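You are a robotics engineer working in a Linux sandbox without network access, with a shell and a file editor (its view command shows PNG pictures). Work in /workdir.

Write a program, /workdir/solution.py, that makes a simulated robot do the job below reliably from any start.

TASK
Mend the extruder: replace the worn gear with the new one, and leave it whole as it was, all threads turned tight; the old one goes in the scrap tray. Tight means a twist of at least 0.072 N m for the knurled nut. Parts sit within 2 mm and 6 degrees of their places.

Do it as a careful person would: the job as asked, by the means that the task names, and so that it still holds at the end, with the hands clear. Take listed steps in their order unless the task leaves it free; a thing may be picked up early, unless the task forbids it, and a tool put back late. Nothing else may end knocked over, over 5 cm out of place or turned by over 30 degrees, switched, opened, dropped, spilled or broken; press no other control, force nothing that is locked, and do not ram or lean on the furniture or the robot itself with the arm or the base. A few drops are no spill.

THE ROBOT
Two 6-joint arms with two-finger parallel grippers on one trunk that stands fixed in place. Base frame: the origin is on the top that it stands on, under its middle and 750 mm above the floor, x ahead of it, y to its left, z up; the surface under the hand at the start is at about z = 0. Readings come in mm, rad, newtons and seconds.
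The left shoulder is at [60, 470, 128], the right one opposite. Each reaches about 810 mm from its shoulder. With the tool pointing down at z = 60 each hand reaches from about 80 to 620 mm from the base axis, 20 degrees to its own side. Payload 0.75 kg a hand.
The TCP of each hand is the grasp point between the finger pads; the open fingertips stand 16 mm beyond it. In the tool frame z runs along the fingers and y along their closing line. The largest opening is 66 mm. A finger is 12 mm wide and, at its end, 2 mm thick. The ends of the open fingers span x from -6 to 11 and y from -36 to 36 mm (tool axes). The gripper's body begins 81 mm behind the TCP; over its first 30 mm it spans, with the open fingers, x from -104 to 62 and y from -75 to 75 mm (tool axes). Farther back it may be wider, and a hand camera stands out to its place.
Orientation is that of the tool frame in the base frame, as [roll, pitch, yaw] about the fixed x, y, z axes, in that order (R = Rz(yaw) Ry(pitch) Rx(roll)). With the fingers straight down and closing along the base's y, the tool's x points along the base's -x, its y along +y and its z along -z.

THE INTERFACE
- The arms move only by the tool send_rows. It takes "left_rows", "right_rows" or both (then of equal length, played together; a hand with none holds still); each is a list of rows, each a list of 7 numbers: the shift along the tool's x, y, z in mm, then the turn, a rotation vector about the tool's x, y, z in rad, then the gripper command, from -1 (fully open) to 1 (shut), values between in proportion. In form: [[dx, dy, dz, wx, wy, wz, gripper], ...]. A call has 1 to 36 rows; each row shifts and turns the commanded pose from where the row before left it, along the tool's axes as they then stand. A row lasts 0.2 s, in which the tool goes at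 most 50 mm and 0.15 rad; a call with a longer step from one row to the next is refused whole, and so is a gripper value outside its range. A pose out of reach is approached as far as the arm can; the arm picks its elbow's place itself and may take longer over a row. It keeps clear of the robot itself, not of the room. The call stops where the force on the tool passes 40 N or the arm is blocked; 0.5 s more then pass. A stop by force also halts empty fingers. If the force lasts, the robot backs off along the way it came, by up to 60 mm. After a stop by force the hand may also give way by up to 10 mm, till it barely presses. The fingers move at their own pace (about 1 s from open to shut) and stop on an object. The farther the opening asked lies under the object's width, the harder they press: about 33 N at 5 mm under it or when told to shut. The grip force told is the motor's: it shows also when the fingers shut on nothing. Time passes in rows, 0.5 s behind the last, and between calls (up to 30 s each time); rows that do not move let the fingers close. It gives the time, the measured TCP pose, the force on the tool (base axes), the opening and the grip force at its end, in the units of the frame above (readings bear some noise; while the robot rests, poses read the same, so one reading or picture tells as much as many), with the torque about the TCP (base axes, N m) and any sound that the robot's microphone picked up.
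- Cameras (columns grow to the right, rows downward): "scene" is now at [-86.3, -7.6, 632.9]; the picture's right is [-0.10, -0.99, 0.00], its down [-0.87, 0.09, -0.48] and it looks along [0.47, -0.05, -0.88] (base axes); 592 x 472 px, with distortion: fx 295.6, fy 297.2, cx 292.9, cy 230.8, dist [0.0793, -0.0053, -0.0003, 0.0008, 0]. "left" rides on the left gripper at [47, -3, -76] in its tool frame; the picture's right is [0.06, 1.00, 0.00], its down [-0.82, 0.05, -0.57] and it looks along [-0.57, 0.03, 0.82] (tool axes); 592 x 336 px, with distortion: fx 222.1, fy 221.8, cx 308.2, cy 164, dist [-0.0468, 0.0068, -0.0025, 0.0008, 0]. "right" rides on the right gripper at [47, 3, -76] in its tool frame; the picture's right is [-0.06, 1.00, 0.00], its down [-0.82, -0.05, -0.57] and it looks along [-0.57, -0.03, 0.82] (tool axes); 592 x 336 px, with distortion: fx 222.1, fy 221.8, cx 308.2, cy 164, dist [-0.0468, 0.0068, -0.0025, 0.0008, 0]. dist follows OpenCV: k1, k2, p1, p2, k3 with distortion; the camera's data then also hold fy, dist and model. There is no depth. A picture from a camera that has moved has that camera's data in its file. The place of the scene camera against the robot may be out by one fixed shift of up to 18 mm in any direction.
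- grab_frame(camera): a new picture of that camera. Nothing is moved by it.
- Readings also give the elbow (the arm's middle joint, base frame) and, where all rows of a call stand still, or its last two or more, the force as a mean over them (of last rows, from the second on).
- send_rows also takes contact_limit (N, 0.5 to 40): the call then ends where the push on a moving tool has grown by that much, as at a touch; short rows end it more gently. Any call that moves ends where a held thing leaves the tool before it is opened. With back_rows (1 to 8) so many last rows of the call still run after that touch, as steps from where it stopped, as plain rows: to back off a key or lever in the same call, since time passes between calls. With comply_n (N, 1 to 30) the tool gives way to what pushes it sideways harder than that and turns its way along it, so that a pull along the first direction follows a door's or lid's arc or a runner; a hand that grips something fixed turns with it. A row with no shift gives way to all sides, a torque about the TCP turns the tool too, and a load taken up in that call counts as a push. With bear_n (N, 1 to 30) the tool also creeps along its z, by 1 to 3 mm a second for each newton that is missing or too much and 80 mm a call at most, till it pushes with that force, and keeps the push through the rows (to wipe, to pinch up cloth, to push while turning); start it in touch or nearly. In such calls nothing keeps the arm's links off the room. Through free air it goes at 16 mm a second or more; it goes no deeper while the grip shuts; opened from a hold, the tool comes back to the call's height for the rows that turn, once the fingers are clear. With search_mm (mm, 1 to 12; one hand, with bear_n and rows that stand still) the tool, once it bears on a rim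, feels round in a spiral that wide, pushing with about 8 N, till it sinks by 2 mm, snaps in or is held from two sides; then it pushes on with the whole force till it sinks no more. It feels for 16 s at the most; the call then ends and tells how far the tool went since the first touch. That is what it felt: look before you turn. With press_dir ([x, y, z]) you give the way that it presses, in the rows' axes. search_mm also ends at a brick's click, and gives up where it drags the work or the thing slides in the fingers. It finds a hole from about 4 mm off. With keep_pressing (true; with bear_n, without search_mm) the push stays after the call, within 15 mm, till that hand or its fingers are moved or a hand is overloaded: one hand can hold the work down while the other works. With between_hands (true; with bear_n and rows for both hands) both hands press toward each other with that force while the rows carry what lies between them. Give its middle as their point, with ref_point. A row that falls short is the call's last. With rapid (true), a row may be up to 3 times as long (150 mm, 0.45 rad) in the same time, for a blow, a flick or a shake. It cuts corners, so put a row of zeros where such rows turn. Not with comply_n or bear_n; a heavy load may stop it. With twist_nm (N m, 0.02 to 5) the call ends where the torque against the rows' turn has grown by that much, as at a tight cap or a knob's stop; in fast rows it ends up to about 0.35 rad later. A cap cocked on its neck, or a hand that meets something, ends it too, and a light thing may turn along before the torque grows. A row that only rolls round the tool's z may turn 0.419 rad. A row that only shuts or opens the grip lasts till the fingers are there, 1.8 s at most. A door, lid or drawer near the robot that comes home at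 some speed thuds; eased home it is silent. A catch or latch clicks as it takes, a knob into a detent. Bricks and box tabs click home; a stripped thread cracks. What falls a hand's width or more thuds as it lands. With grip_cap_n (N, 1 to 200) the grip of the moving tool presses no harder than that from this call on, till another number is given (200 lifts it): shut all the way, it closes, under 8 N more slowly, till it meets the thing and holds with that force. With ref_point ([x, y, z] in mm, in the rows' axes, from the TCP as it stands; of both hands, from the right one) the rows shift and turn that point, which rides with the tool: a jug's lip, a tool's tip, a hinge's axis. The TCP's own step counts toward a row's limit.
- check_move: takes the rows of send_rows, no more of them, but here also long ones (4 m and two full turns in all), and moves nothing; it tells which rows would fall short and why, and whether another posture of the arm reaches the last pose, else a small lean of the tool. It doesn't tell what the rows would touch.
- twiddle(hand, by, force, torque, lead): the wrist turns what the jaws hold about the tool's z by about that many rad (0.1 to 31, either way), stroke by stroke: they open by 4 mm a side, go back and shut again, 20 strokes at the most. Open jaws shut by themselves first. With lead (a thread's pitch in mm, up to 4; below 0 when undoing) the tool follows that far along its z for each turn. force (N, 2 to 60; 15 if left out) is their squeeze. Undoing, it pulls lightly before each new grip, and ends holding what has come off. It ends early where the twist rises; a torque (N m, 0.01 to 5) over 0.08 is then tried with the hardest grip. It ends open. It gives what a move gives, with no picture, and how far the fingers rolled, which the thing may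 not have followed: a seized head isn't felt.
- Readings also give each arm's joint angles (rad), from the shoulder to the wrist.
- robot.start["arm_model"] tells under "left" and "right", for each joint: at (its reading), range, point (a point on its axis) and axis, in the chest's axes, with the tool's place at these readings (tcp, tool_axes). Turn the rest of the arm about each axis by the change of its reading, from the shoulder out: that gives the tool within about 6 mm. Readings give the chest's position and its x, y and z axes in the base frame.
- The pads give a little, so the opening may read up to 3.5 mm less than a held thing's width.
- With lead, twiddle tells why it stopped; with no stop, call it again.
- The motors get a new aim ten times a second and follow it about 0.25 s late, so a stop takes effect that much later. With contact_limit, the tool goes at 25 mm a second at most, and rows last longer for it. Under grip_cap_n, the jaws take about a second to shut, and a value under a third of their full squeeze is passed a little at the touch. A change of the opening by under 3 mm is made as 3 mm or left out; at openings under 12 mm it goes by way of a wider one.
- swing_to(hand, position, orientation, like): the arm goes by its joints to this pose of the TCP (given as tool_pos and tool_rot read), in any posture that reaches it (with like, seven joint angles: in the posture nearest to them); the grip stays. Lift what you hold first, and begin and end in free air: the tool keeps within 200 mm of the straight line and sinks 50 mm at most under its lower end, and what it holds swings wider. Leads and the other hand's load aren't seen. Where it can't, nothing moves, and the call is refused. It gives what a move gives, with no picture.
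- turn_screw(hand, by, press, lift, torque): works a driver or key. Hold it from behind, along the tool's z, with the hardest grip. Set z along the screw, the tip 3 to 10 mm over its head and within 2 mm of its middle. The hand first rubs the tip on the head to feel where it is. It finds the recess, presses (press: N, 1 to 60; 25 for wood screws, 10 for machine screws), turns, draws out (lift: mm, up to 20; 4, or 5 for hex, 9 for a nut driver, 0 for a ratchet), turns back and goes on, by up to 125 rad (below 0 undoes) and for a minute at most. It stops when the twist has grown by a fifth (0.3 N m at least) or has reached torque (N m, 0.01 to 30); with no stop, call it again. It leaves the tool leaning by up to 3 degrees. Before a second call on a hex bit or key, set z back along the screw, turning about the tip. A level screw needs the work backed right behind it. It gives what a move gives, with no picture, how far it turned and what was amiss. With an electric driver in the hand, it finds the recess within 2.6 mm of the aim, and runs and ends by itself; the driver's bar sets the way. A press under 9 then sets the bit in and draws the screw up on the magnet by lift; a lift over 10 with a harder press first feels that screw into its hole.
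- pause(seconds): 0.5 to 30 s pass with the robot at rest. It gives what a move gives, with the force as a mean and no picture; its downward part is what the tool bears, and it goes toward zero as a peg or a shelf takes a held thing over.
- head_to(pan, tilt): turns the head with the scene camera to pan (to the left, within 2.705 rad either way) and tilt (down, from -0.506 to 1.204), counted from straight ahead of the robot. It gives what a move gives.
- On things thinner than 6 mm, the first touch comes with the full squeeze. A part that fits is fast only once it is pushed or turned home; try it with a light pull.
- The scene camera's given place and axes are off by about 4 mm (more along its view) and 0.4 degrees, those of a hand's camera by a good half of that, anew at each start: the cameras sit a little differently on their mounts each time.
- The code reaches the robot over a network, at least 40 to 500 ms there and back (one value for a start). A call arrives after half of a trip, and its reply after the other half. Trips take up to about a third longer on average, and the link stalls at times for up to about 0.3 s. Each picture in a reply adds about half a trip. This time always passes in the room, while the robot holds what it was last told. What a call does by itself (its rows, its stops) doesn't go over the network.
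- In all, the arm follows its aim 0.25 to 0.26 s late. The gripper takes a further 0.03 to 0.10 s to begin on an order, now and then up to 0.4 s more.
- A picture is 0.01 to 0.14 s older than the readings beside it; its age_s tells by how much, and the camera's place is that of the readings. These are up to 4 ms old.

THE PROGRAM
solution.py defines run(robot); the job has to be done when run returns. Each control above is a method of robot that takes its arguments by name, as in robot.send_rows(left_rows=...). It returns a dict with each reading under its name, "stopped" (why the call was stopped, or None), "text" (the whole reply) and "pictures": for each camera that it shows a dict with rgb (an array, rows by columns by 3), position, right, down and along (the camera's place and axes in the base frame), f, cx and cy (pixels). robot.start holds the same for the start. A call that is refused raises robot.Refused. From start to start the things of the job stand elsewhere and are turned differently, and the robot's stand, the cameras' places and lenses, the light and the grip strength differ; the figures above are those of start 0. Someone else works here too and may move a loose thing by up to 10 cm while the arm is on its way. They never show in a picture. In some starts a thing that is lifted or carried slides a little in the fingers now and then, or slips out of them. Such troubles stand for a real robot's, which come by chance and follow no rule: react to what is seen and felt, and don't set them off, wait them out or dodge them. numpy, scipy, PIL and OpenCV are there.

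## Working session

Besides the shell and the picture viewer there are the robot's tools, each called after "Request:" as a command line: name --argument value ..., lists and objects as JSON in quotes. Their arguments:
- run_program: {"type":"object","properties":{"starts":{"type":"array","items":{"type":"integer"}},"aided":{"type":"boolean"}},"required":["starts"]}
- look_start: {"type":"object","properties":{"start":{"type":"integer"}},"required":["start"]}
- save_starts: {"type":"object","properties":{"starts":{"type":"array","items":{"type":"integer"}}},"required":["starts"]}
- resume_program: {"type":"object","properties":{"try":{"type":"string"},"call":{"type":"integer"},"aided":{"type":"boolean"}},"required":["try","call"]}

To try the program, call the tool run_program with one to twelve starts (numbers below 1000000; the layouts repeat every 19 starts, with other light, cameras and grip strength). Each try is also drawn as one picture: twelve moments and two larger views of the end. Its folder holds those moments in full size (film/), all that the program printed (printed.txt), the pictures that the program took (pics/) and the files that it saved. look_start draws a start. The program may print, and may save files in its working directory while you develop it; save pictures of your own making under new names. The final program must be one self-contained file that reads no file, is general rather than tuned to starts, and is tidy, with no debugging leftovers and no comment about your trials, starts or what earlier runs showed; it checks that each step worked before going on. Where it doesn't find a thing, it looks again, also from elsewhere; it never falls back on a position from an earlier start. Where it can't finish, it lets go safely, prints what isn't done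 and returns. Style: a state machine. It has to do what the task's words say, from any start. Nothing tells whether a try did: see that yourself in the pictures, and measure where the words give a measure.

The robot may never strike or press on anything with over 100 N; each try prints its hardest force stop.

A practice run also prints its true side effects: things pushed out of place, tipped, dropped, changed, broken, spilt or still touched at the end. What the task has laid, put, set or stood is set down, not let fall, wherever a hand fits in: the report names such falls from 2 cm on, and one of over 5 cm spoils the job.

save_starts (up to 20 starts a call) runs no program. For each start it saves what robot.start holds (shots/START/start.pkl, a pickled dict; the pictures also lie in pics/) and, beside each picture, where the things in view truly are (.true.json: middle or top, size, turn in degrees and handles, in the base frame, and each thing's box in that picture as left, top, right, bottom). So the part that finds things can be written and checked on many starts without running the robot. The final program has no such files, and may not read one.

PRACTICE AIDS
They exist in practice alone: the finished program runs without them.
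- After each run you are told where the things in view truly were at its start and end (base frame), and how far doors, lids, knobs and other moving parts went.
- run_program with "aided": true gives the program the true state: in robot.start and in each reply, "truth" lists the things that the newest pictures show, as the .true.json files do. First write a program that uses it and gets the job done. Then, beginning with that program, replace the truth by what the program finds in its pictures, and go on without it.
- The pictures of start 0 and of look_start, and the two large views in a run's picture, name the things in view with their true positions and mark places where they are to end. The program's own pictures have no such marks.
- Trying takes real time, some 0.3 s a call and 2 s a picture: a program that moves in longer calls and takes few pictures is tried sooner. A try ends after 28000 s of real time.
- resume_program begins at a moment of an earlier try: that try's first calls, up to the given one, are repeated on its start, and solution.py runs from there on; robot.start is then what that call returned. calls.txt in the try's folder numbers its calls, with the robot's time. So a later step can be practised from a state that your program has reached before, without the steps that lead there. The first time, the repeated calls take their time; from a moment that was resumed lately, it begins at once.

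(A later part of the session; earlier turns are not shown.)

```bash
cd /workdir; sed -n 1,480p src/e_job.py
```

```text
# ---------------------------------------------------------------- the job

GOOD_FIT, FAIR_FIT = 0.65, 0.55                             # shares of a model's edges that the picture bears out
LIKE_ENOUGH = 0.8                                           # the likeness at which a small part counts as seen
HOLD_SPREAD = np.array([0.004, 0.04, 0.004, 3, 0.4, 2])     # how a part may lie in the fingers, in the tool's axes
SEAT_SPREAD = np.array([0.003, 0.003, 0.003, 0.2, 0.2, 3])  # and how on its shaft or studs
POST_GRIP = 64.5                                            # the height at which the left hand holds a post
POST_LEAN = np.radians(70)
STROKE_GAP = 28
SEATED_TWIST, TIGHT_TWISTS = 0.05, (0.12, 0.1)              # N m; the stop comes some 0.02 before the nut has them
MOST_VISITS, MOST_TROUBLES = 30, 8                          # in any one state


class Part:
    """A part that comes off. Its frame is under its middle; the TCP takes it grip above that."""

    def __init__(self, name, shape, width, grip, seat, tip, yaws):
        self.name, self.shape, self.width, self.grip = name, shape, width, grip
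        self.seat, self.tip = np.array(seat), tip       # its place on the extruder, and the top of what it goes over
        self.yaws = yaws                                # headings, in the extruder's frame, in which the fingers fit
        self.middle = np.array([0, 0, shape()[0].z1 / 2])
        self.is_round, self.must_stand = width < 20, True
        self.mounted = self.tight = self.is_upset = False
        self.lift = 0.0                                 # how far it is above its seat while mounted
        self.pose = None                                # how it lies while loose
        self.place = None                               # where it was last, while it is missing

    def mount(self, lift):
        self.mounted, self.is_upset, self.lift = True, False, lift if lift > 1.5 else 0.0

    def lose(self, place, is_upset=True):
        self.mounted, self.tight, self.pose, self.place = False, False, None, place
        self.is_upset |= is_upset

    def stances(self, p):
        """The poses in which it can stand at p; once it is upset, also those in which it can lie there."""
        yaws = [turn([0, 0, a]) for a in np.arange(12) * np.pi / 12]
        turns = [np.eye(3)] if self.is_round else yaws
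        if self.is_round and self.is_upset:
            turns += [turn([np.pi, 0, 0])] + [R @ R @ turn([0, np.pi / 2, 0]) for R in yaws]
        return [pose(R, p + (self.middle if R[2, 2] ** 2 > 0.5 else [0, 0, self.width / 2]) - R @ self.middle)
                for R in turns]

    def is_tipped(self):
        return bool(self.pose[2, 2] < 0.99)

    def floor(self, T):
        """The height of what it rests on in the pose T."""
        return min(app(T, solid.corners)[:, 2].min() for solid in self.shape())

    def is_taken_low(self, T):
        """True if the fingers, in the tool pose T, take it from right down on what it rests on."""
        return T[2, 2] > -0.99 or self.is_tipped() or not self.is_round

    def grips(self):
        """The tool poses that take it as it lies, each with the width that the fingers meet."""
        R, middle = self.pose[:3, :3], app(self.pose, self.middle)
        height = middle[2] - self.floor(self.pose)
        if abs(R[2, 2]) > 0.7:
            lines = [(R @ [np.cos(a), np.sin(a), 0], self.width) for a in (ALL_ROUND if self.is_round else self.yaws)]
        else:
            lines = [(sign * line, width) for sign in (1, -1)
                     for line, width in ((np.cross(R[:, 2], [0, 0, 1]), self.width), (R[:, 2], 2 * self.middle[2]))]
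        for line, width in lines:
            y = unit(line * [1, 1, 0])
            x = np.cross([0, 0, 1], y)
            for lean, aside in [(lean, 0) for lean in LEANS] + [(0, -6), (0, 6)] * self.is_tipped():
                axes = np.c_[x, y, np.cross(x, y)] @ turn([0, -lean, 0])
                inside = [2, 0, self.grip - self.middle[2]]
                if self.is_taken_low(axes):
                    inside = [3.6 + aside, 0, 16 - (height - 5 * abs(np.sin(lean))) / np.cos(lean)]
                yield pose(axes, middle - axes @ inside), width

    def righting(self, hold):
        """The lean of the hand with which the held part is put down, and how far from upright that leaves it."""
        tilt = np.arctan2(-hold[0, 2], -hold[2, 2]) if abs(hold[1, 2]) < 0.7 else np.pi / 2
        lean = np.clip(tilt, LEANS[0], LEANS[-1])
        helps = abs(tilt - lean) < 0.2 or self.must_stand and abs(abs(tilt) - np.pi / 2) > 0.3
        return helps * lean, tilt - helps * lean


class Job:
    def __init__(self, robot):
        self.robot = robot
        self.mishaps = (Trouble, robot.Refused, cv2.error, np.linalg.LinAlgError)
        self.right, self.left = self.arms = Arm(robot, 'right'), Arm(robot, 'left')
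        self.right.other, self.left.other = self.left, self.right
        between_posts = np.radians([45, 225, 33, 57, 213, 237])
        self.nuts = [Part('knurled nut', nut_shape, 18, 21, [*stud, NUT_SEAT], STUD_TIP, ALL_ROUND) for stud in STUDS]
        self.cover = Part('cover', cover_shape, 42, 17.7, [0, 0, COVER_SEAT], STUD_TIP, np.arange(4) * np.pi / 2)
        self.worn = Part('worn gear', worn_gear_shape, 18, 25.5, [0, 0, GEAR_SEAT], SHAFT_TIP, between_posts)
        self.new = Part('new gear', new_gear_shape, 18, 25.5, [0, 0, GEAR_SEAT], SHAFT_TIP, between_posts)
        self.parts = [*self.nuts, self.cover, self.worn, self.new]
        for part in self.parts[:4]:
            part.mounted = True
        self.worn.must_stand = False
        self.frame = self.scrap = self.holding = self.first_view = None
        self.first_yaw = 0.0
        self.scene_error = np.zeros(3)
        self.checked = False
        self.changes, self.dead_ends, self.failed_grips = [], [], []
        self.visits, self.troubles = Counter(), Counter()

    # ---- what is where

    def missing(self):
        return [part for part in self.parts
                if not part.mounted and part.pose is None and all(arm.part is not part for arm in self.arms)]

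    def loose(self):
        return [part for part in self.parts if part.pose is not None]

    def awkward(self):
        """The loose parts that have tipped over, or lie on or next to the extruder."""
        return [part for part in self.loose()
                if part.must_stand and part.is_tipped() or apart(part.pose[:3, 3], self.frame[:3, 3]) < 80]

    def topmost(self):
        """The mounted parts that nothing covers."""
        layers = self.nuts, [self.cover], [self.worn, self.new]
        return next(filter(None, ([part for part in layer if part.mounted] for layer in layers)), [])

    def is_scrapped(self):
        gear = self.worn
        return gear.pose is not None and np.abs(app(inv(self.scrap) @ gear.pose, gear.middle)[:2]).max() < 40

    def roomy_side(self):
        """A point on the bench, well away from the extruder, where a hand can lean."""
        return np.array([160, self.frame[1, 3] + 150])

    # ---- looking

    def scene(self):
        picture = self.robot.grab_frame(camera='scene')['pictures']['scene']
        axes = turn(rotvec(np.array([picture['right'], picture['down'], picture['along']]).T))
        view = View(picture, pose(axes, picture['position'] - self.scene_error))
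        for arm in self.arms:
            arm.hide_in(view)
        return view

    def bench_view(self):
        """The scene with the hands stood back and the extruder left out."""
        self.stand_both_back()
        view = self.scene()
        for solid in self.extruder_shape(*self.parts):
            view.hide(solid.corners * [1.1, 1.1, 1], self.frame)
        return view

    def extruder_shape(self, *others):
        solids = body_shape()
        for part in self.parts:
            if part.mounted or part in others:
                solids += part.shape(*(part.seat + [0, 0, part.lift]))
        return solids

    def extruder_shapes(self):
        """How the extruder may look: a missing cover may have fallen back on it."""
        return [self.extruder_shape()] + [self.extruder_shape(self.cover)] * (self.cover in self.missing())

    def set_frame(self, T):
        top = app(T, [0, 0, 80])
        self.frame = upright(top - [0, 0, 80], yaw_of(T))
        self.right.posts['extruder'] = self.left.posts['extruder'] = (top, 40, 112)

    def overviews(self):
        """Pictures of the bench from ever new places: the scene camera's, then the hands' from high up."""
        self.stand_both_back()
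        yield self.scene(), LEVEL
        for arm in self.arms:
            p = np.array([LANE, 230 * arm.sign, 230])
            for aside in (0, 2, -2):
                arm.travel(hand(p, arm.bearing(p) + aside))
                yield arm.look(), FREE
            self.stand_back(arm)

    def find_large(self, name, shapes, z, smallest, largest):
        """The rough pose of a thing that shows a red patch of this size at height z."""
        for view, spread in self.overviews():
            fits = [view.find(shape, [upright(p, yaw) for yaw in np.arange(36) * np.pi / 18], 25, spread)
                    for p in view.patches('red', z, smallest, largest) for shape in shapes]
            T, share = max(fits, key=lambda fit: fit[1], default=(None, 0))
            if share > FAIR_FIT:
                return upright([*T[:2, 3], 0], yaw_of(T))
        raise Trouble(f'the {name} is nowhere to be seen')

    def survey(self, arm, shape, guess, height):
        """Looks at a thing from many sides, which sets the arm's offsets and its camera's place. Returns its pose."""
        top, T, views, sightings = np.array([0, 0, height]), guess, [], []
        low, span = arm.sweep(app(guess, top + [0, 0, 60]), 13)
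        for share, ahead, aside, up in ((0.5, -20, 0, 85), (0.5, 0, 0, 55), (0.25, -10, 35, 60), (0, 0, 0, 55),
                                        (0.25, -10, -35, 60), (0.5, -45, 0, 65), (0.75, 0, 20, 55), (1, -10, 0, 55)):
            heading = low + share * span
            target = hand(app(T, top) + turn([0, 0, heading]) @ [ahead, aside, up + max(70 - height, 0)], heading)
            if views and arm.room(target) < 10:
                continue
            arm.travel(target)
            arm.droop += 0.7 * (arm.q - arm.aim)
            views.append(arm.look())
            seen, fit = views[-1].find(shape, [T], 15, FREE) if sightings else (T, 0)
            if fit < GOOD_FIT:
                seen, fit = views[-1].find(shape, [T @ upright([0, 0, 0], a) for a in np.arange(-3, 4) * 0.1], 70, FREE)
            if fit > GOOD_FIT:
                T = seen
                sightings.append((views[-1], seen))
        if len(sightings) < 5:
            raise Trouble(f'the {arm.side} hand gets too few good views')
        arm.balance = np.median([view.balance for view in views], 0)
        arm.fit_eye(views)
        return arm.fit_offsets(sightings, top, yaw_of(guess))

    def measure_hold(self, arm, view):
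        """Sees how the part lies in the fingers, and hides it from other fits in this view."""
        tool, shape = arm.tool(), arm.part.shape()
        T, share = view.fit(shape, tool @ arm.hold, HOLD_SPREAD, tool[:3, :3])
        if share < GOOD_FIT:
            slides = [nudged(np.eye(4), np.array([0, pitch, 0, x, 0, z]), PAD) @ arm.hold
                      for pitch in (0, -0.15, 0.15) for x in (0, -4, 4) for z in (0, 4, 8)]
            fits = [view.fit(shape, tool @ hold, HOLD_SPREAD, tool[:3, :3]) for hold in slides]
            T, share = max([(T, share + 0.15), *fits], key=lambda fit: fit[1])
        if share > FAIR_FIT:
            arm.hold = inv(tool) @ T
        view.hide(np.vstack([solid.corners for solid in shape]) * [1.1, 1.1, 1], tool @ arm.hold)

    def glance(self):
        """Looks at the extruder from where the right hand is. Returns the view, or None if it does not show."""
        arm, shapes = self.right, self.extruder_shapes()
        view = arm.look()
        if arm.part:
            self.measure_hold(arm, view)
        if self.holding:
            view.hide(BOTH_FINGERS, self.at_post(self.frame, *self.holding))
        guess = upright([*self.frame[:2, 3], 0], yaw_of(self.frame))
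        fits = [view.fit(shape, guess, LEVEL) for shape in shapes]
        fits += [view.find(shape, [guess], 12, LEVEL) for shape in shapes]
        if max(share for _, share in fits) < GOOD_FIT:
            guesses = [guess @ upright([0, 0, 0], a) for a in np.arange(-6, 7) * 0.1]
            fits += [view.find(shape, guesses, 25, LEVEL) for shape in shapes]
        T, share = max(fits, key=lambda fit: fit[1])
        if share < FAIR_FIT:
            return None
        self.set_frame(T)
        return view

    def inspect(self, over):
        """Looks at the extruder from the tool pose over(), which depends on where the extruder stands."""
        for _ in range(3):
            before = self.frame
            self.right.travel(over())
            view = self.glance()
            if view is None:
                raise Trouble('the extruder is not where it was')
            if apart(self.frame[:3, 3], before[:3, 3]) < 5:
                return view
        raise Trouble('the extruder does not stay put')

    def lift_seen(self, part):
        """Looks for the part on its shaft or studs, from up to three sides: how far above its seat, or None."""
        low, span = self.right.sweep(app(self.frame, [*part.seat[:2], CRUISE]), 14)
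        for heading in (low + span / 2, low, low + span):
            view = self.inspect(lambda: hand(app(self.frame, part.seat + [0, 0, 55]), heading) @ shift(x=8))
            seat = self.frame @ shift(*part.seat)
            T, share = max((view.fit(part.shape(), seat @ shift(z=lift), SEAT_SPREAD)
                            for lift in np.arange(0, part.tip - part.seat[2] - 3, 2.5)), key=lambda fit: fit[1])
            x, y, lift = app(inv(seat), T[:3, 3])
            if share > GOOD_FIT and np.hypot(x, y) < 1.5 and lift > -2.5:
                return lift
        return None

    def sight_tray(self):
        """Looks at the scrap tray from above with the left hand."""
        arm = self.left
        arm.travel(arm.facing(app(self.scrap, [0, 0, 90])))
        T, share = arm.look().find(SCRAP_SHAPE, [self.scrap], 15, STANDING)
        self.scrap = T if share > FAIR_FIT else None
        if self.scrap is None:
            raise Trouble('the scrap tray is not where it was')

    def viewpoint(self, arm, p, z, former=()):
        """The tool pose at height z that shows p best, from another side than the former views. None if none does."""
        shape, choices = self.extruder_shape(), []
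        for heading in ALL_ROUND:
            for back in range(0, 161, 20):
                T = hand([*p[:2], z], heading) @ shift(x=back)
                T[2, 3] = max(z, CRUISE) if apart(T[:3, 3], self.frame[:3, 3]) < 80 else z
                if arm.reaches(T[:3, 3]) and arm.room(T) > 5:
                    eye, aim = app(inv(self.frame), [(T @ arm.eye)[:3, 3], p])
                    is_hidden = first_hits(shape, eye, (aim - eye)[None])[1][0] < 0.95
                    turns = [abs(wrap(heading - yaw_of(view.camera @ inv(arm.eye)))) for view in former]
                    choices.append((arm.merit(T) - back + 40 * min([1.5, *turns]) - 100 * is_hidden, T))
                    break
        return max(choices, key=lambda choice: choice[0], default=(0, None))[1]

    def look_closely(self, arm, p, former=()):
        """A view of a loose part whose middle is at p."""
        T = self.viewpoint(arm, p, p[2] + 50, former)
        if T is None:
            raise Trouble(f'the {arm.side} hand has no room for a look')
        arm.travel(T)
        return arm.look()

    def spot(self, arm, part):
        """Looks at a loose part from close by, and notes its pose."""
        misses = []
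        for _ in range(4):
            p = app(part.pose, part.middle)
            view = self.look_closely(arm, p, misses)
            T = surest([view], part.shape(), [(part.pose, 6, LIKE_ENOUGH - 0.2), (part.pose, 25, LIKE_ENOUGH - 0.08)])
            if T is not None:
                part.pose = T
                if apart(app(T, part.middle), p) < 6:
                    return
            elif misses:
                break
            else:
                misses.append(view)
        part.lose(p, False)
        raise Trouble(f'the {part.name} is not where it was')

    def likely_places(self, part):
        """Where a missing part may be: where the scene has changed, where it was, where its colour is, anywhere."""
        def nearest(places):
            return sorted(places, key=lambda p: apart(p, self.frame[:3, 3] if part.place is None else part.place))

        view = self.bench_view()
        self.changes = view.changes(self.first_view)
        changed = nearest(filter(self.is_unclaimed, self.changes))
        blobs = view.match(part.shape()[:1], upright([120, 0, 0]), 400, 150)
        coloured = list(filter(self.is_unclaimed, (app(T, part.middle) for merit, T in blobs if merit > 0.05)))
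        round_extruder = nearest(app(self.frame, np.c_[box(-55, 55, -45, 45), np.full(4, 9)]))
        first = [] if part.place is None else [*changed[:4], part.place, *round_extruder]
        return [*first, *coloured[:8], *changed, *nearest(bench_grid(100).reshape(-1, 3) + [50, 20, 9])]

    def has_changed(self, p):
        return any(apart(p, there) < 20 for there in self.changes)

    def is_unclaimed(self, p):
        """True if p is on the open bench or at a change, nothing known is there, and it was no dead end twice."""
        is_open = BENCH_FRONT < p[0] < BACK_ROW - 15 and abs(p[1]) < BENCH_SIDE and apart(p, MAST) > 55
        if not (is_open or self.has_changed(p)) or sum(apart(p, there) < 10 for there in self.dead_ends) > 1:
            return False
        things = [(self.extruder_shape(), self.frame, 1)] + [(part.shape(), part.pose, 4) for part in self.loose()]
        return all(distance_to(shape, app(inv(T), [p])) > margin for shape, T, margin in things)

    def leads(self, view, part, near):
        """Where the part may stand, and how far off: on the extruder, at the place itself, where its colour shows."""
        def floor(p):
            is_on_foot = (np.abs(app(inv(self.frame), p)[:2]) < [45, 35]).all()
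            return FOOT_TOP if is_on_foot else TRAY_FLOOR * view.is_on_tray(p, 0.8 * part.width)

        near = near * [1, 1, 0]
        if part.is_upset and apart(near, self.frame[:3, 3]) < 70:
            top = STUD_TIP if part is self.cover else NUT_SEAT if self.cover.mounted else PLATE_TOP
            yield app(self.frame, [0, 0, top]), 28
        if self.is_unclaimed(near + [0, 0, floor(near)] + part.middle):
            yield near + [0, 0, floor(near)], 25
        for merit, T in view.match(part.shape()[:1], upright(near), 100, 4):
            p = view.point_at(view.project(app(T, part.middle)), floor(T[:3, 3]) + part.middle[2])
            if merit > 0.15 and self.is_unclaimed(p):
                yield p - part.middle, 13

    def recognise(self, views, part, leads):
        """The pose in which the part shows at one of the leads, however it lies. None if it does not."""
        guesses = [(T, radius, LIKE_ENOUGH - 0.12 * self.has_changed(p))
                   for p, radius in leads for T in part.stances(p)]
        T = surest(views, part.shape(), guesses)
        return T if T is not None and self.is_unclaimed(app(T, part.middle)) else None

    def identify(self, part, T):
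        """Looks from close by, if need be from several sides, whether the part is at about T, and how it lies."""
        p, views = app(T, part.middle), []
        arm = self.arm_for(p)
        for count in (3,) if part.is_upset else (1, 3):
            while len(views) < count:
                views.append(self.look_closely(arm, p, views))
            part.pose = self.recognise(views, part, [(np.r_[p[:2], part.floor(T)], 10)])
            if part.pose is not None:
                break
        if part is self.new and part.is_upset and part.pose is not None:
            shape = part.shape()
            fits = [view.fit(shape, part.pose, STANDING)[0] for view in views]
            teeth, hub = (np.prod([view.roughness(T, 8.8, np.arange(4) + z) for view, T in zip(views, fits)])
                          for z in (2, 12))
            if hub > teeth:
                part.pose = nudged(part.pose, np.array([np.pi, 0, 0, 0, 0, 0]), part.middle)

    def free_places(self, part, near, arms):
        """Bare places for the part at which these arms have room, the ones close to near first."""
        grid, room, on_tray = (a[::4, ::4] for a in self.scene().free_room())
        grid[..., 2] = TRAY_FLOOR * on_tray
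        usable = (room > part.width / 2 + 18) & (grid[..., 0] > 10 + 60 * part.is_upset)
        cost = np.linalg.norm(grid[..., :2] - near[:2], axis=2) - np.minimum(room, 50)
        cost += 100 * on_tray * (len(arms) == 1)
        others = [other.pose[:3, 3] for other in self.loose() if other is not part]
        places = [p for p in grid[usable][np.argsort(cost[usable])] if apart(p, self.frame[:3, 3]) > 85
                  and all(apart(p, other) > 60 for other in others) and all(arm.reaches(p) for arm in arms)]
        return (p for need in (25, 10) for p in places
                if all(arm.room(arm.facing(p + [0, 0, part.grip])) > need for arm in arms))

    # ---- handling

    def at_seat(self, part, yaw, up=0.0):
        """The tool pose that holds the part so far above its seat."""
        return hand(app(self.frame, part.seat + [0, 0, part.grip + up]), yaw_of(self.frame) + yaw)

    def best_yaw(self, part):
        return yaw_of(self.right.best([self.at_seat(part, yaw) for yaw in part.yaws])) - yaw_of(self.frame)

    def take(self, arm, part, T, width=None):
        """Shuts the fingers on the part, whose pose is T."""
        arm.shut(width or part.width)
        hold = inv(arm.tool()) @ T
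        askew = np.arctan2(-hold[1, 0], hold[1, 1])
        hold = hold @ upright([0, 0, 0], askew if part.is_round else wrap(4 * askew) / 4)
        arm.part, arm.hold, part.pose = part, shift(y=-app(hold, part.middle)[1]) @ hold, None

    def choose_grip(self, arm, part, room_later):
        """The grip that keeps clear of other things, has room now and later, and helps to bring the part upright.

        Returns the tool's pose, the width that the fingers meet, and their opening.
        """
        things = [(other.shape(), other.pose) for other in self.loose() if other is not part]
        things.append((self.extruder_shape(), self.frame))
        grips = []
        for T, width in part.grips():
            ease = min(arm.ease(G, snug=True) for G in (T, T @ shift(z=-35)))
            if ease < 0:
                continue
            hold, ease = inv(T) @ part.pose, min(ease, 35, room_later(yaw_of(T) - yaw_of(part.pose)))
            merit = ease + 8 * min(ease - 10, 0) + 0.6 * np.clip(arm.room(T), -25, 25) - 2 * arm.winding(T)
            merit -= 60 * part.must_stand * abs(part.righting(hold)[1])
            merit -= (100 if part.is_tipped() else 800) * (1 + T[2, 2])
            merit -= 20 * abs(hold[1, 2]) + 3 * abs(app(hold, part.middle)[0] - 3)
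            merit -= 80 * sum(apart(T[:3, 3], G[:3, 3]) < 15 and abs(T[:3, 1] @ G[:3, 1]) > 0.8
                              for G in self.failed_grips)
            for play in (18, 7):
                outline = np.vstack([hand_outline(width + gap) for gap in np.linspace(0, play, 4)])
                clearance = min(distance_to(shape, app(inv(where) @ T, outline)) for shape, where in things)
                grips.append((merit + play + 40 * min(clearance, 2.5), T, width, width + play))
        if not grips:
            raise Trouble(f'the hand cannot get at the {part.name}')
        return max(grips, key=lambda grip: grip[0])[1:]

    def pick_up(self, arm, part, room_later=lambda yaw: np.inf):
        arm.open(part.width + 18)
        self.spot(arm, part)
        target, width, gap = self.choose_grip(arm, part, room_later)
        try:
            arm.open(gap)
            arm.travel(target @ shift(z=-35))
            if part.is_tipped() or gap < part.width + 18:
                T = surest([arm.look()], part.shape(), [(part.pose, 4, LIKE_ENOUGH)])
                if T is not None:
                    target, part.pose = pose(p=app(T, part.middle) - app(part.pose, part.middle)) @ target, T
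            above = shift(z=6 * part.is_taken_low(target)) @ target
            arm.settle(above @ shift(z=-14), min(1.5, (gap - width) / 10))
            arm.settle(above, 0.8, 4)
            if part.is_taken_low(target):
                arm.glide(-9, 1.5)
                arm.relax()
            self.take(arm, part, part.pose, width)
        except Trouble:
            part.lose(app(part.pose, part.middle))
            self.failed_grips.append(target)
            if arm.gap < 5:
                self.dead_ends.append(part.place)
            raise
        arm.rise(target[2, 3] + 25)

    def fetch(self, arm, part, **options):
        """Gets a loose part into this hand; from beyond its reach the other hand brings it over."""
        if apart(part.pose[:3, 3], arm.shoulder) > REACH:
            self.stand_both_back()
            places = self.free_places(part, np.array([190, 0]), self.arms)
            self.pick_up(arm.other, part)
            self.put_down(arm.other, places)
            if part.pose is None:
                raise Trouble(f'the {part.name} may have rolled')
        self.stand_back(arm.other)
        self.pick_up(arm, part, **options)
        if part.must_stand and arm.hold[2, 2] > -0.95:
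```

```bash
cd /workdir; sed -n 481,1022p src/e_job.py
```

```text
            raise Trouble(f'the {part.name} is not upright in the fingers')

    def put_down(self, arm, places):
        """Stands the held part on the first place with room. Held too far aslant, it is left to tip onto a face."""
        part = arm.part

        def over(z, heading):
            lean, short = part.righting(arm.hold)
            T = hand([0, 0, 0], heading) @ pose(turn([0, -lean, 0]))
            return pose(p=p + part.middle + [0, 0, z + 4 * bool(short)] - app(T @ arm.hold, part.middle)) @ T

        def has_room(heading):
            T = over(0, heading)
            if arm.ease(T) < 10 or arm.slack(over(30, heading)) < 10:
                return False
            x, y, z = (T @ arm.hold)[:3, 2]
            next_grips = (leaning(p + part.middle, np.arctan2(y, x) + a, LEANS[k]) for a, k in ((0, 0), (np.pi, -1)))
            return z > 0.75 or not part.must_stand or any(arm.ease(G) > 20 for G in next_grips)

        for p in places:
            headings = list(filter(has_room, ALL_ROUND))
            if headings:
                break
        else:
            raise Trouble(f'there is no free place for the {part.name}')
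        heading = max(headings, key=lambda heading: arm.merit(over(0, heading)))
        arm.travel(over(30, heading))
        self.measure_hold(arm, arm.look())
        arm.settle(over(6, heading), 1.5)
        if arm.glide(-24):
            raise Trouble(f'the {part.name} finds no ground')
        arm.relax()
        T = arm.tool() @ arm.hold
        if T[2, 2] < 0.98 or part.is_upset:
            part.lose(p)
        else:
            part.pose = upright([*T[:2, 3], p[2]], yaw_of(T))
        arm.back_off(part.width + 16)

    def stand_back(self, arm):
        p = np.array([190, 340 * arm.sign, 200])
        if np.linalg.norm(arm.aimed()[:3, 3] - p) > 20:
            arm.travel(hand(p, arm.bearing(p)))

    def stand_both_back(self):
        for arm in self.arms:
            self.stand_back(arm)

    def arm_for(self, p):
        """The arm that is nearer to p. The other one stands back."""
        arm = min(self.arms, key=lambda arm: apart(p, arm.shoulder) - 50 * (arm is self.right))
        self.stand_back(arm.other)
        return arm

    def height(self):
        """How high the part in the right hand is on the extruder."""
        return app(inv(self.frame) @ self.right.tool() @ self.right.hold, [0, 0, 0])[2]

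    def grasp(self, part, yaw, deeper=0):
        """Takes hold of a part on the extruder."""
        arm = self.right
        arm.open(part.width + (6 if deeper else 12))
        self.inspect(lambda: self.at_seat(part, yaw, 45))
        target = self.at_seat(part, yaw, part.lift) @ shift(x=-4 if deeper else -2)
        arm.settle(shift(z=max(part.tip - part.seat[2], 14)) @ target, 1.2)
        arm.settle(target, 0.7, 5)
        if not arm.glide(-deeper, 1.5):
            arm.relax()
        self.take(arm, part, self.frame @ shift(*part.seat) @ shift(z=part.lift))

    def draw_off(self, part):
        """Lifts the part in the fingers straight off the extruder. False if it does not follow a light pull."""
        arm = self.right
        if not (arm.glide(6, 1.5) and arm.glide(part.tip + 3 - self.height(), 3, LIGHT + 2)):
            arm.relax()
            return False
        part.mounted, part.lift = False, 0.0
        arm.rise(CRUISE)
        return True

    def slide_on(self, part, yaw):
        """Lowers the held part over its shaft or studs as far as it goes with a light push."""
        arm = self.right

        def over(z):
            return self.frame @ upright([*part.seat[:2], z], yaw) @ inv(arm.hold)

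        self.inspect(lambda: over(STUD_TIP + 28))
        for miss in ((0, 0), (0, 0), (1, 0), (-1, 0), (0, 1), (0, -1)):
            arm.settle(over(part.tip + 7), 1.2)
            self.glance()
            arm.settle(over(part.tip + 2) @ shift(*miss), 0.4, 3)
            arm.glide(-7, 1)
            if self.height() < part.tip - 3:
                break
            arm.relax()
        else:
            raise Trouble(f'the {part.name} does not go on')
        for force in (HARD, SOFT):
            arm.shut(part.width, force)
            if arm.glide(part.seat[2] - self.height() - 14, 2, LIGHT + 2):
                raise Trouble(f'the {part.name} finds no seat')
            if self.height() < part.seat[2] + THREAD_LENGTH + 1.5:
                break
            arm.relax()
        part.mount(self.height() - part.seat[2])

    def press(self, part, most):
        """Presses on the part with the fingertips astride the shaft, until it snaps in or the force is reached."""
        arm, yaw = self.right, self.best_yaw(self.new)

        def astride(up):
            return self.at_seat(part, yaw, up + 2 * part.middle[2] + 16 - part.grip) @ shift(x=-3.6)

        arm.open(10)
        self.inspect(lambda: astride(25))
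        arm.settle(astride(max(13, part.lift + 8)), 0.6)
        arm.glide(-6, 3)
        arm.glide(-12 - part.lift)
        arm.aim = arm.q
        for force in range(10, 60, 3):
            if 'snap' in arm.sounds or arm.force[2] > most:
                break
            arm.load(np.array([0, 0, -force]))
        arm.back_off(10)

    def swivel(self, angle):
        """Turns the extruder on the bench by the cover in the fingers."""
        arm = self.right
        arm.relax()
        before = yaw_of(arm.tool())
        arm.roll(-angle, 0.06)
        self.set_frame(self.frame @ upright([0, 0, 0], wrap(yaw_of(arm.tool()) - before)))
        arm.relax()

    def swivel_room(self, yaw, angle):
        """The room that the hand has on the cover, at this heading in the extruder's frame, in a turn by angle."""
        arm, T = self.right, self.at_seat(self.cover, yaw)
        stops = 300 * (WRIST_RANGE - abs(arm.unwound(T) + angle - arm.bearing(T[:3, 3])))
        return min(stops, *(arm.room(self.at_seat(self.cover, yaw + a)) for a in np.linspace(0, angle, 5)))

    # ---- holding down

    @staticmethod
    def at_post(frame, stud, heading, back=-1.5, up=0.0, lean=POST_LEAN):
        """The left tool's pose with the fingertips round a post, or so far back and up from there."""
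        return leaning(app(frame, [*stud, POST_GRIP + up]) - turn([0, 0, heading]) @ [back, 0, 0], heading, lean)

    def way_to_post(self, frame, stud, heading):
        """The poses through which the left hand comes: over the bench, for a look, in front of the post, at it."""
        return [hand([170, 50, 170], heading), self.at_post(frame, stud, heading, 70, 65, np.radians(35)),
                self.at_post(frame, stud, heading, 45, 15), self.at_post(frame, stud, heading)]

    def plan_hold(self, turns):
        """The best of these turns of the extruder, with the post and the headings of the left and the right hand."""
        plans = []
        for angle in turns:
            frame = self.frame @ upright([0, 0, 0], angle)
            for stud in STUDS:
                inward = np.arctan2(-stud[1], -stud[0])
                yaws = inward + np.radians([12, 0, -12])
                rooms = [min(self.right.room(self.at_seat(self.worn, yaw + angle)), 25) - k
                         for k, yaw in enumerate(yaws)]
                for aslant in np.radians([-36, -30, -24, -18, -12, 12, 18, 24, 30, 36]):
                    heading = self.left.bearing(app(frame, [*stud, 0])) + aslant
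                    skew = abs(wrap(heading - yaw_of(frame) - inward))
                    if skew < 0.4:
                        room = min(25, *(self.left.room(T) for T in self.way_to_post(frame, stud, heading)[1:]))
                        merit = room + max(rooms) - 10 * abs(angle) - 5 * bool(angle) - 4 * abs(aslant) - 80 * skew ** 2
                        plans.append((merit, angle, stud, heading, yaws[int(np.argmax(rooms))]))
        if not plans:
            raise Trouble('the left hand cannot get at a post')
        return max(plans, key=lambda plan: plan[0])[1:]

    def hold_down(self, stud, heading):
        arm = self.left
        arm.open(20)
        entry, lookout, _, _ = self.way_to_post(self.frame, stud, heading)
        arm.travel(entry)
        self.holding = stud, heading
        arm.go(lookout)
        frame, share = arm.look().find(self.extruder_shape(), [self.frame], 30, FREE)
        if share < GOOD_FIT:
            raise Trouble('the left hand does not see the extruder')
        _, _, front, there = self.way_to_post(frame, stud, heading)
        arm.settle(front, 3, 20)
        arm.settle(self.at_post(frame, stud, heading, 14), 1.2)
        arm.settle(there, 1, 5)
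        if arm.glide(-20, 2):
            raise Trouble('the left hand finds no hold')
        arm.shut(8)
        self.keep_down()

    def keep_down(self):
        self.left.bear(turn([0, 0, self.holding[1]]) @ [2, 0, -22])

    def release_post(self):
        self.left.back_off(20)
        self.left.go(hand([170, 50, 170], self.holding[1]))
        self.holding = None

    def pull_off(self, yaw):
        """Pulls the worn gear off its shaft: steadily, and if the pads slip first, with ever sharper tugs."""
        arm, gear = self.right, self.worn
        self.grasp(gear, yaw)
        arm.sounds = ''
        for _ in range(10):
            if not arm.glide(1, 1, 30) or 'pop' in arm.sounds or arm.force[2] > -LIGHT:
                break
        is_free = 'pop' in arm.sounds or arm.force[2] > -LIGHT
        arm.relax()
        if is_free and self.draw_off(gear):
            return
        for length in (60, 110, 145):
            self.keep_down()
            self.grasp(gear, yaw, 6)
            try:
                arm.tug(length, 55)
            except Slipped:
                if 'pop' in arm.sounds:
                    raise
            else:
                gear.mounted = False
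                return
        raise Trouble('the worn gear does not come off')

    # ---- nuts

    def stroke(self, nut, sense, force, longest=22, **options):
        """Turns the nut by one stroke of the wrist (sense 1 is clockwise), and keeps hold.

        With the hardest grip the hand also bears down, so that the extruder does not turn along.
        Returns the angle, or None if the twist among the options ended the stroke.
        """
        arm = self.right
        low, span = arm.sweep(self.at_seat(nut, 0)[:3, 3], longest)
        start = low + span * (sense > 0)

        def grip(up=0.0):
            return self.at_seat(nut, start - yaw_of(self.frame), nut.lift + up)

        arm.open(STROKE_GAP)
        if apart(arm.aimed()[:3, 3], grip()[:3, 3]) < 5 and arm.aimed()[2, 3] < grip(6)[2, 3]:
            arm.rise(grip(3)[2, 3])
            arm.roll(arm.unwound(arm.aimed()) - start)
            self.inspect(lambda: grip(3))
        else:
            self.inspect(lambda: grip(28))
            arm.settle(grip(14), 1.2)
        arm.settle(grip(), 0.7, 5)
        arm.shut(nut.width, force)
        if force == HARD:
            arm.load(np.array([0, 0, -7]))
        is_stopped = arm.roll(sense * span, **options)
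        if arm.push.any():
            arm.load(np.zeros(3))
        if is_stopped:
            return None
        nut.lift = float(np.clip(nut.lift - sense * span * THREAD_PITCH / (2 * np.pi), 0, THREAD_LENGTH))
        return span

    def holds_twist(self, nut):
        """Turns the seated nut on with the hardest grip. True if it has stood the twist twice."""
        for twist in TIGHT_TWISTS:
            if all(self.stroke(nut, 1, HARD, 6, pace=0.06, twist_nm=twist) is None for _ in range(2)):
                return True
        return False

    # ---- states

    def stand_clear(self):
        for arm in self.arms:
            T = arm.aimed()
            arm.go(hand([min(T[0, 3] - 50, 230), T[1, 3], max(T[2, 3], 200)], yaw_of(T)))
            self.stand_back(arm)

    def locate(self):
        self.set_frame(self.find_large('extruder', self.extruder_shapes(), 70, 500, 3500))
        self.first_view = self.first_view or self.bench_view()

    def measure(self):
        guess = self.frame
        self.stand_back(self.left)
        self.set_frame(self.survey(self.right, self.extruder_shape(), guess, 80))
        self.first_yaw = yaw_of(self.frame)
        self.scene_error += (guess - self.frame)[:3, 3] * [1, 1, 0]

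    def measure_tray(self):
        guess = self.find_large('scrap tray', [SCRAP_SHAPE], 15, 5000, 14000)
        self.stand_back(self.right)
        self.scrap = self.survey(self.left, SCRAP_SHAPE, guess, 20)

    def search(self):
        part = self.missing()[0]
        if part.place is not None and apart(part.place, self.frame[:3, 3]) < 50:
            self.stand_back(self.left)
            self.right.open(WIDEST)
            lift = self.lift_seen(part)
            if lift is not None:
                return part.mount(lift)
        for arm in self.arms:
            arm.open(WIDEST)
        for p in self.likely_places(part):
            arm = self.arm_for(p)
            lookout = self.viewpoint(arm, p, CRUISE)
            if lookout is None:
                continue
            arm.travel(lookout)
            view = arm.look()
            T = self.recognise([view], part, self.leads(view, part, p))
            if T is not None:
                self.identify(part, T)
                if part.pose is not None:
                    return
                self.dead_ends.append(app(T, part.middle))
                if part.place is None:
                    return part.lose(self.dead_ends[-1], False)
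        self.dead_ends, part.is_upset = [], True
        raise Trouble(f'the {part.name} is nowhere to be seen')

    def rescue(self):
        """Stands a part that lies awkwardly on a free place, or brings it nearer to standing."""
        part = self.awkward()[0]
        arm = self.arm_for(part.pose[:3, 3])
        self.stand_both_back()
        places = self.free_places(part, self.roomy_side(), [arm])
        self.pick_up(arm, part)
        self.put_down(arm, places)

    def put_away(self):
        for arm in self.arms:
            part = arm.part
            if part:
                part.is_upset = True
                self.stand_both_back()
                self.put_down(arm, self.free_places(part, self.roomy_side(), [arm]))

    def take_off_nut(self):
        arm, nut = self.right, next(nut for nut in self.nuts if nut.mounted)
        self.stand_both_back()
        places = self.free_places(nut, self.frame[:3, 3], [arm])
        turns = nut.lift / THREAD_PITCH
        while turns < 2 * THREAD_LENGTH / THREAD_PITCH:
            turns += self.stroke(nut, -1, SOFT if turns else HARD) / (2 * np.pi)
            if turns > THREAD_LENGTH / THREAD_PITCH + 0.5:
                arm.back_off(STROKE_GAP)
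                self.grasp(nut, self.best_yaw(nut))
                if self.draw_off(nut):
                    return self.put_down(arm, places)
        raise Trouble('a nut does not come off')

    def take_off_cover(self):
        self.stand_both_back()
        places = self.free_places(self.cover, self.frame[:3, 3], [self.right])
        angle = self.plan_hold(np.radians(np.arange(-90, 91, 7.5)))[0]
        self.grasp(self.cover, max(self.cover.yaws, key=lambda yaw: self.swivel_room(yaw, angle)))
        if angle:
            self.swivel(angle)
        if not self.draw_off(self.cover):
            raise Trouble('the cover does not come off')
        self.put_down(self.right, places)

    def take_off_gear(self):
        arm, gear = self.right, self.worn
        self.stand_back(self.left)
        self.inspect(lambda: self.at_seat(gear, self.best_yaw(gear), 55))
        self.stand_back(arm)
        places = self.free_places(gear, np.array([190, 0]), self.arms)
        _, stud, heading, yaw = self.plan_hold([0.0])
        self.hold_down(stud, heading)
        self.pull_off(yaw)
        self.release_post()
        self.stand_back(self.left)
        self.put_down(arm, places)

    def scrap_gear(self):
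        self.fetch(self.left, self.worn)
        self.sight_tray()
        self.put_down(self.left, [app(self.scrap, [x, y, TRAY_FLOOR]) for x, y in ((0, 0), *square(15, 0))])

    def fit_gear(self):
        arm, gear = self.right, self.new
        self.fetch(arm, gear)
        arm.sounds = ''
        self.slide_on(gear, self.best_yaw(gear) + yaw_of(hand([0, 0, 0], 0) @ arm.hold))
        arm.back_off(gear.width + 10)

    def press_gear(self):
        gear = self.new
        self.press(gear, 37)
        if 'snap' not in self.right.sounds:
            raise Trouble('the new gear does not click home')
        gear.lift, gear.tight = 0.0, True

    def fit_cover(self):
        arm, cover = self.right, self.cover
        angle = wrap(self.first_yaw - yaw_of(self.frame))
        self.fetch(arm, cover, room_later=lambda yaw: self.swivel_room(yaw, angle))
        self.slide_on(cover, 0.0)
        if abs(angle) > 0.1:
            self.swivel(angle)
        arm.back_off(cover.width + 10)

    def press_cover(self):
        self.right.sounds = ''
        self.press(self.cover, 14)
        self.cover.lift = 0.0
        self.take_stock()

    def fit_nut(self):
        arm, nut = self.right, next(nut for nut in self.nuts if not nut.mounted)
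        self.fetch(arm, nut)
        low, span = arm.sweep(self.at_seat(nut, 0)[:3, 3])
        self.slide_on(nut, low + span - yaw_of(self.frame) + yaw_of(hand([0, 0, 0], 0) @ arm.hold))
        nut.lift = THREAD_LENGTH
        arm.roll(span, grip_cap_n=SOFT)
        arm.relax()
        arm.open(STROKE_GAP)

    def screw_down(self):
        nut = next(nut for nut in self.nuts if nut.mounted and not nut.tight)
        turns = 0
        while turns < 2 * THREAD_LENGTH / THREAD_PITCH:
            angle = self.stroke(nut, 1, SOFT if nut.lift > 1.5 else FIRM, twist_nm=SEATED_TWIST)
            turns += (angle or np.pi) / (2 * np.pi)
            if angle is None and self.holds_twist(nut):
                nut.lift, nut.tight = 0.0, True
                return self.right.back_off(STROKE_GAP)
        raise Trouble('a nut does not get tight')

    def take_stock(self):
        """Makes sure that the topmost parts are on the extruder, and sees how high they sit."""
        self.right.open(WIDEST)
        for part in self.topmost():
            lift = self.lift_seen(part)
            if lift is None:
                part.lose(app(self.frame, part.seat))
            elif lift > 2 or not part.tight:
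                part.mount(lift)
                part.tight = False

    def check(self):
        self.take_stock()
        self.stand_back(self.right)
        self.sight_tray()
        self.left.open(WIDEST)
        self.spot(self.left, self.worn)
        self.stand_back(self.left)
        self.checked = all(nut.tight for nut in self.nuts) and self.is_scrapped()

    def free_hands(self):
        """Lets go of all that is fast, and lifts both hands clear."""
        for arm in self.arms:
            part = arm.part
            if arm.has_lost_part():
                arm.part = None
                part.lose(arm.tool()[:3, 3])
            if arm is self.left and self.holding:
                self.release_post()
            elif arm.tool()[2, 3] < CRUISE and (not arm.part or part.mounted):
                arm.back_off(max(arm.gap + 8, STROKE_GAP) if arm.command == 1 else arm.gap)
            else:
                arm.relax()
                arm.travel(hand([*arm.aimed()[:2, 3], max(arm.aimed()[2, 3], CRUISE)], yaw_of(arm.aimed())))

    def recover(self):
        self.free_hands()
        if self.right.surveyed:
            self.stand_back(self.left)
            try:
                self.inspect(lambda: self.right.facing(app(self.frame, [0, 0, CRUISE + 25])))
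            except Trouble:
                self.locate()
            self.put_away()
            if not self.missing():
                self.stand_back(self.left)
                self.take_stock()
        else:
            self.frame = None

    def give_up(self):
        for action in (self.free_hands, self.put_away):
            with suppress(*self.mishaps):
                action()
        for arm in self.arms:
            if arm.part:
                with suppress(*self.mishaps):
                    arm.glide(-250, 3)
                with suppress(*self.mishaps):
                    arm.back_off(arm.gap + 12)
            with suppress(*self.mishaps):
                self.stand_back(arm)
        goals = {'the worn gear is not in the scrap tray': self.scrap is not None and self.is_scrapped(),
                 'the new gear is not home': self.new.tight,
                 'the cover is not back on': self.new.mounted and self.cover.mounted,
                 'the nuts are not both tight': all(nut.tight for nut in self.nuts),
                 'the last check is not passed': self.checked}
        print('Not done:', '; '.join(goal for goal, is_met in goals.items() if not is_met))

    # ---- the state machine

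    def next_state(self):
        """The first step that is still to be done, or None."""
        nuts_on = [nut for nut in self.nuts if nut.mounted]
        steps = ((self.locate, lambda: self.frame is None),
                 (self.measure, lambda: not self.right.surveyed),
                 (self.measure_tray, lambda: self.scrap is None),
                 (self.search, self.missing),
                 (self.rescue, self.awkward),
                 (self.take_off_nut, lambda: self.worn.mounted and nuts_on),
                 (self.take_off_cover, lambda: self.worn.mounted and self.cover.mounted),
                 (self.take_off_gear, lambda: self.worn.mounted),
                 (self.scrap_gear, lambda: not self.is_scrapped()),
                 (self.fit_gear, lambda: not self.new.mounted),
                 (self.press_gear, lambda: not self.new.tight),
                 (self.fit_cover, lambda: not self.cover.mounted),
                 (self.press_cover, lambda: self.cover.lift and not nuts_on),
                 (self.screw_down, lambda: any(not nut.tight for nut in nuts_on)),
                 (self.fit_nut, lambda: len(nuts_on) < len(self.nuts)),
                 (self.check, lambda: not self.checked))
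        return next((state for state, is_due in steps if is_due()), None)

    def step(self, state):
        """Runs a state. Returns the next one, or None when the job has ended."""
        name = state.__name__
        self.visits[name] += 1
        if self.visits[name] > MOST_VISITS or self.troubles[name] >= MOST_TROUBLES:
            return self.give_up()
        try:
            state()
        except self.mishaps as trouble:
            print(f'Trouble in {name}: {trouble}')
            self.troubles[name] += 1
            return self.recover
        return self.next_state()


def run(robot):
    job = Job(robot)
    state = job.stand_clear
    while state:
        state = job.step(state)
```

```bash
cd /workdir/tmp; cat ed.py; cat ev2.py; cat mkset2.py; cat g1.py; cat v4.py
```

```text
def sub(f,a,b):
    f='/workdir/src/'+{'a':'a_head','b':'b_shapes','c':'c_view','d':'d_arm','e':'e_job'}[f]+'.py'
    s=open(f).read();assert s.count(a)==1,(f,s.count(a),a);open(f,'w').write(s.replace(a,b))
def between(f,a,b,new):
    f='/workdir/src/'+{'a':'a_head','b':'b_shapes','c':'c_view','d':'d_arm','e':'e_job'}[f]+'.py'
    s=open(f).read();assert s.count(a)==1,(f,s.count(a),a);i=s.index(a);j=s.index(b,i) if b else len(s);open(f,'w').write(s[:i]+new+s[j:])
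from v4 import *
import time,job as J
from multiprocessing import Pool
S=pickle.load(open('/workdir/tmp/set2.pkl','rb'))
def one(k):
    s=S[k];rng=np.random.default_rng(k);j=pickle.load(open(s['ck'],'rb'));V=[]
    for e in s['E']:v=View(e['picture'],e['camera'],e['balance']);v.hidden=e['hidden'].copy();V.append(v)
    j.dead_ends=[];j.changes=[];part=j.parts[s['part']];p=s['p'];t=time.time()
    if len(V)==1:
        near=p+np.r_[rng.uniform(-20,20,2),0] if s['pos'] else V[0].point_at(np.array([308,250.]),9)
        leads=j.leads(V[0],part,near)
    else:leads=[(np.r_[s['lead'][:2],s['lead'][2]-9 if part.is_round else s['lead'][2]-4.4],10)]
    T=j.recognise(V,part,leads)
    if T is None:return k,'none' if s['pos'] else 'ok',None,time.time()-t
    m=app(T,part.middle)
    if p is None or apart(m,p)>16:return k,'false',T,time.time()-t
    tilt=round(np.degrees(np.arccos(np.clip(T[2,2],-1,1)))/90);true=round(s['tilt']/90)
    return k,'ok' if tilt==true or s['part']>1 and tilt%2==true%2 else 'stance',T,time.time()-t
if __name__=='__main__':
    for a in sys.argv[1:]:exec(a)
    K=[k for k,s in enumerate(S) if s['upset']]
    R=Pool(2).map(one,K,1);pickle.dump(R,open('/workdir/tmp/res2.pkl','wb'))
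    for key in sorted({(len(S[k]['ids']),S[k]['pos']) for k in K}):
        g=[r for r in R if (len(S[r[0]]['ids']),S[r[0]]['pos'])==key];print(key,dict(Counter(r[1] for r in g)),round(np.mean([r[3] for r in g]),1),[(r[0],S[r[0]]['run'][1:3]+'_'+S[r[0]]['run'][-2:],r[1][0]) for r in g if r[1]!='ok'])
# logged recognise calls with truth
from v4 import *
import re
IDX={'knurled nut':None,'cover':2,'worn gear':3,'new gear':4};TN={'knurled nut':'knurled nut','cover':'extruder cover','worn gear':'worn gear','new gear':'new gear'}
S=[]
for d in sorted(glob.glob('/workdir/runs/04[1-9]_*')):
    if not os.path.exists(d+'/log.pkl'):continue
    L=pickle.load(open(d+'/log.pkl','rb'));cks=sorted((int(f.split('ck_')[1].split('_')[0]),f) for f in glob.glob(d+'/ck_*'));per=Counter()
    for l in open(d+'/say.txt'):
        m=re.match(r"\[(\d+) .*recognise (\[.*?\]) (knurled nut|cover|worn gear|new gear) (None|\(array\(\[(.*?)\])",l)
        if not m or "'v-'" in m[2]:continue
        n=int(m[1]);ids=[int(x) for x in re.findall(r'\d+',m[2])];ck=[f for k,f in cks if k<=n][-1]
        if 'search' not in ck:continue
        j=pickle.load(open(ck,'rb'));part=j.missing()[0]
        got=None if m[4]=='None' else np.array(m[5].split(','),float)
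        if len(ids)==1:lead=got
        known=[app(p.pose,p.middle) for p in j.loose()]+[app(j.frame,p.seat+p.middle) for p in j.parts if p.mounted]
        C=[t for i in ids for t in L[i]['truth'] or [] if t['name']==TN[m[3]] and 'centre' in t and all(np.linalg.norm(np.array(t['centre'])-k)>13 for k in known)]
        e=L[ids[0]];v=View(e['picture'],e['camera'],e['balance']);p=None
        if C:
            p=np.array(C[0]['centre'],float);px=v.project(p)
            if not((px>25).all() and (px<v.size-25).all()) or e['hidden'][int(px[1]),int(px[0])] or np.linalg.norm(p-e['camera'][:3,3])>300:
                if len(ids)==1:p=None
        if len(ids)>1 and lead is None:continue
        pos=p is not None and (len(ids)==1 or apart(p,lead)<16)
        key=(ck,len(ids),pos);per[key]+=1
        if per[key]>(4 if len(ids)>1 or pos else 3):continue
        S.append(dict(run=d.split('/')[-1],n=n,ids=ids,ck=ck,part=j.parts.index(part),p=p,pos=pos,tilt=C[0]['tilt'] if C else None,lead=lead,upset=part.is_upset,E=[{k:L[i][k] for k in('picture','camera','balance','hidden')} for i in ids]))
print(len(S),Counter((len(s['ids']),s['pos'],s['upset']) for s in S))
pickle.dump(S,open('/workdir/tmp/set2.pkl','wb'))
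from v4 import *
import time
def load(run,ck):
    j=job(run,ck);j.changes=[]
    for a in (j.left,j.right):a.shoulder=a.chain.points[1]
    return j
if __name__=='__main__':
  j=load('041_start60','*fit_gear.pkl'[:0]+str(sorted(int(f.split('ck_')[1].split('_')[0]) for f in glob.glob('/workdir/runs/041_start60/ck_*fit_gear*'))[0]))
  for p in ([213,129,4],[234,60,4],[245,-60,0],[260,-60,0],[275,-100,0],[100,-100,0],[20,-80,0],[150,-330,0],[60,-330,0],[-30,-200,0]):
    for part in (j.new,j.cover):
        part.pose=upright(p,0.3);t=time.time();vp=j.viewpoint(j.right,app(part.pose,part.middle),59);t1=time.time()-t
        try:T,w,g=j.choose_grip(j.right,part,lambda y:np.inf);print(p,part.name,'vp',None if vp is None else (vp[:3,3].round(),round(np.degrees(yaw_of(vp)))),T[:3,3],T[:3,2],w,g,round(t1,2),round(time.time()-t,2))
        except Trouble as e:print(p,part.name,e)
        part.pose=None
import os;os.environ['OMP_NUM_THREADS']='1'
import sys;sys.path.insert(0,'/workdir/dev')
from dbg import *
def job(run,ck):return pickle.load(open(glob.glob(f'/workdir/runs/{run}/ck_{ck}_*')[0],'rb'))
def view(run,i):
    e=pickle.load(open(f'/workdir/runs/{run}/log.pkl','rb'))[i];v=View(e['picture'],e['camera'],e['balance']);v.hidden=e['hidden'];return v
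if __name__=='__main__':
  j=job('039_start17',395)
  for i in (45,46,47,49,50,51,53,59):
    v=view('039_start17',i);T=j.recognise(v,j.worn,np.array([198,37,9.]),70 if i in(45,49) else 4)
    print(i,None if T is None else (app(T,[0,0,9]),T[:3,2],np.round(v.likeness(worn_gear_shape(),T),2)))
  for r in ('039_start16','039_start9','039_start17'):
    j=job(r,55);v=view(r,19);T=j.recognise(v,j.new,app(job(r,64).new.pose,[0,0,9]),4)
    print(r,None if T is None else (app(T,[0,0,9]),T[:3,2],np.round(v.likeness(new_gear_shape(),T),2)))
```

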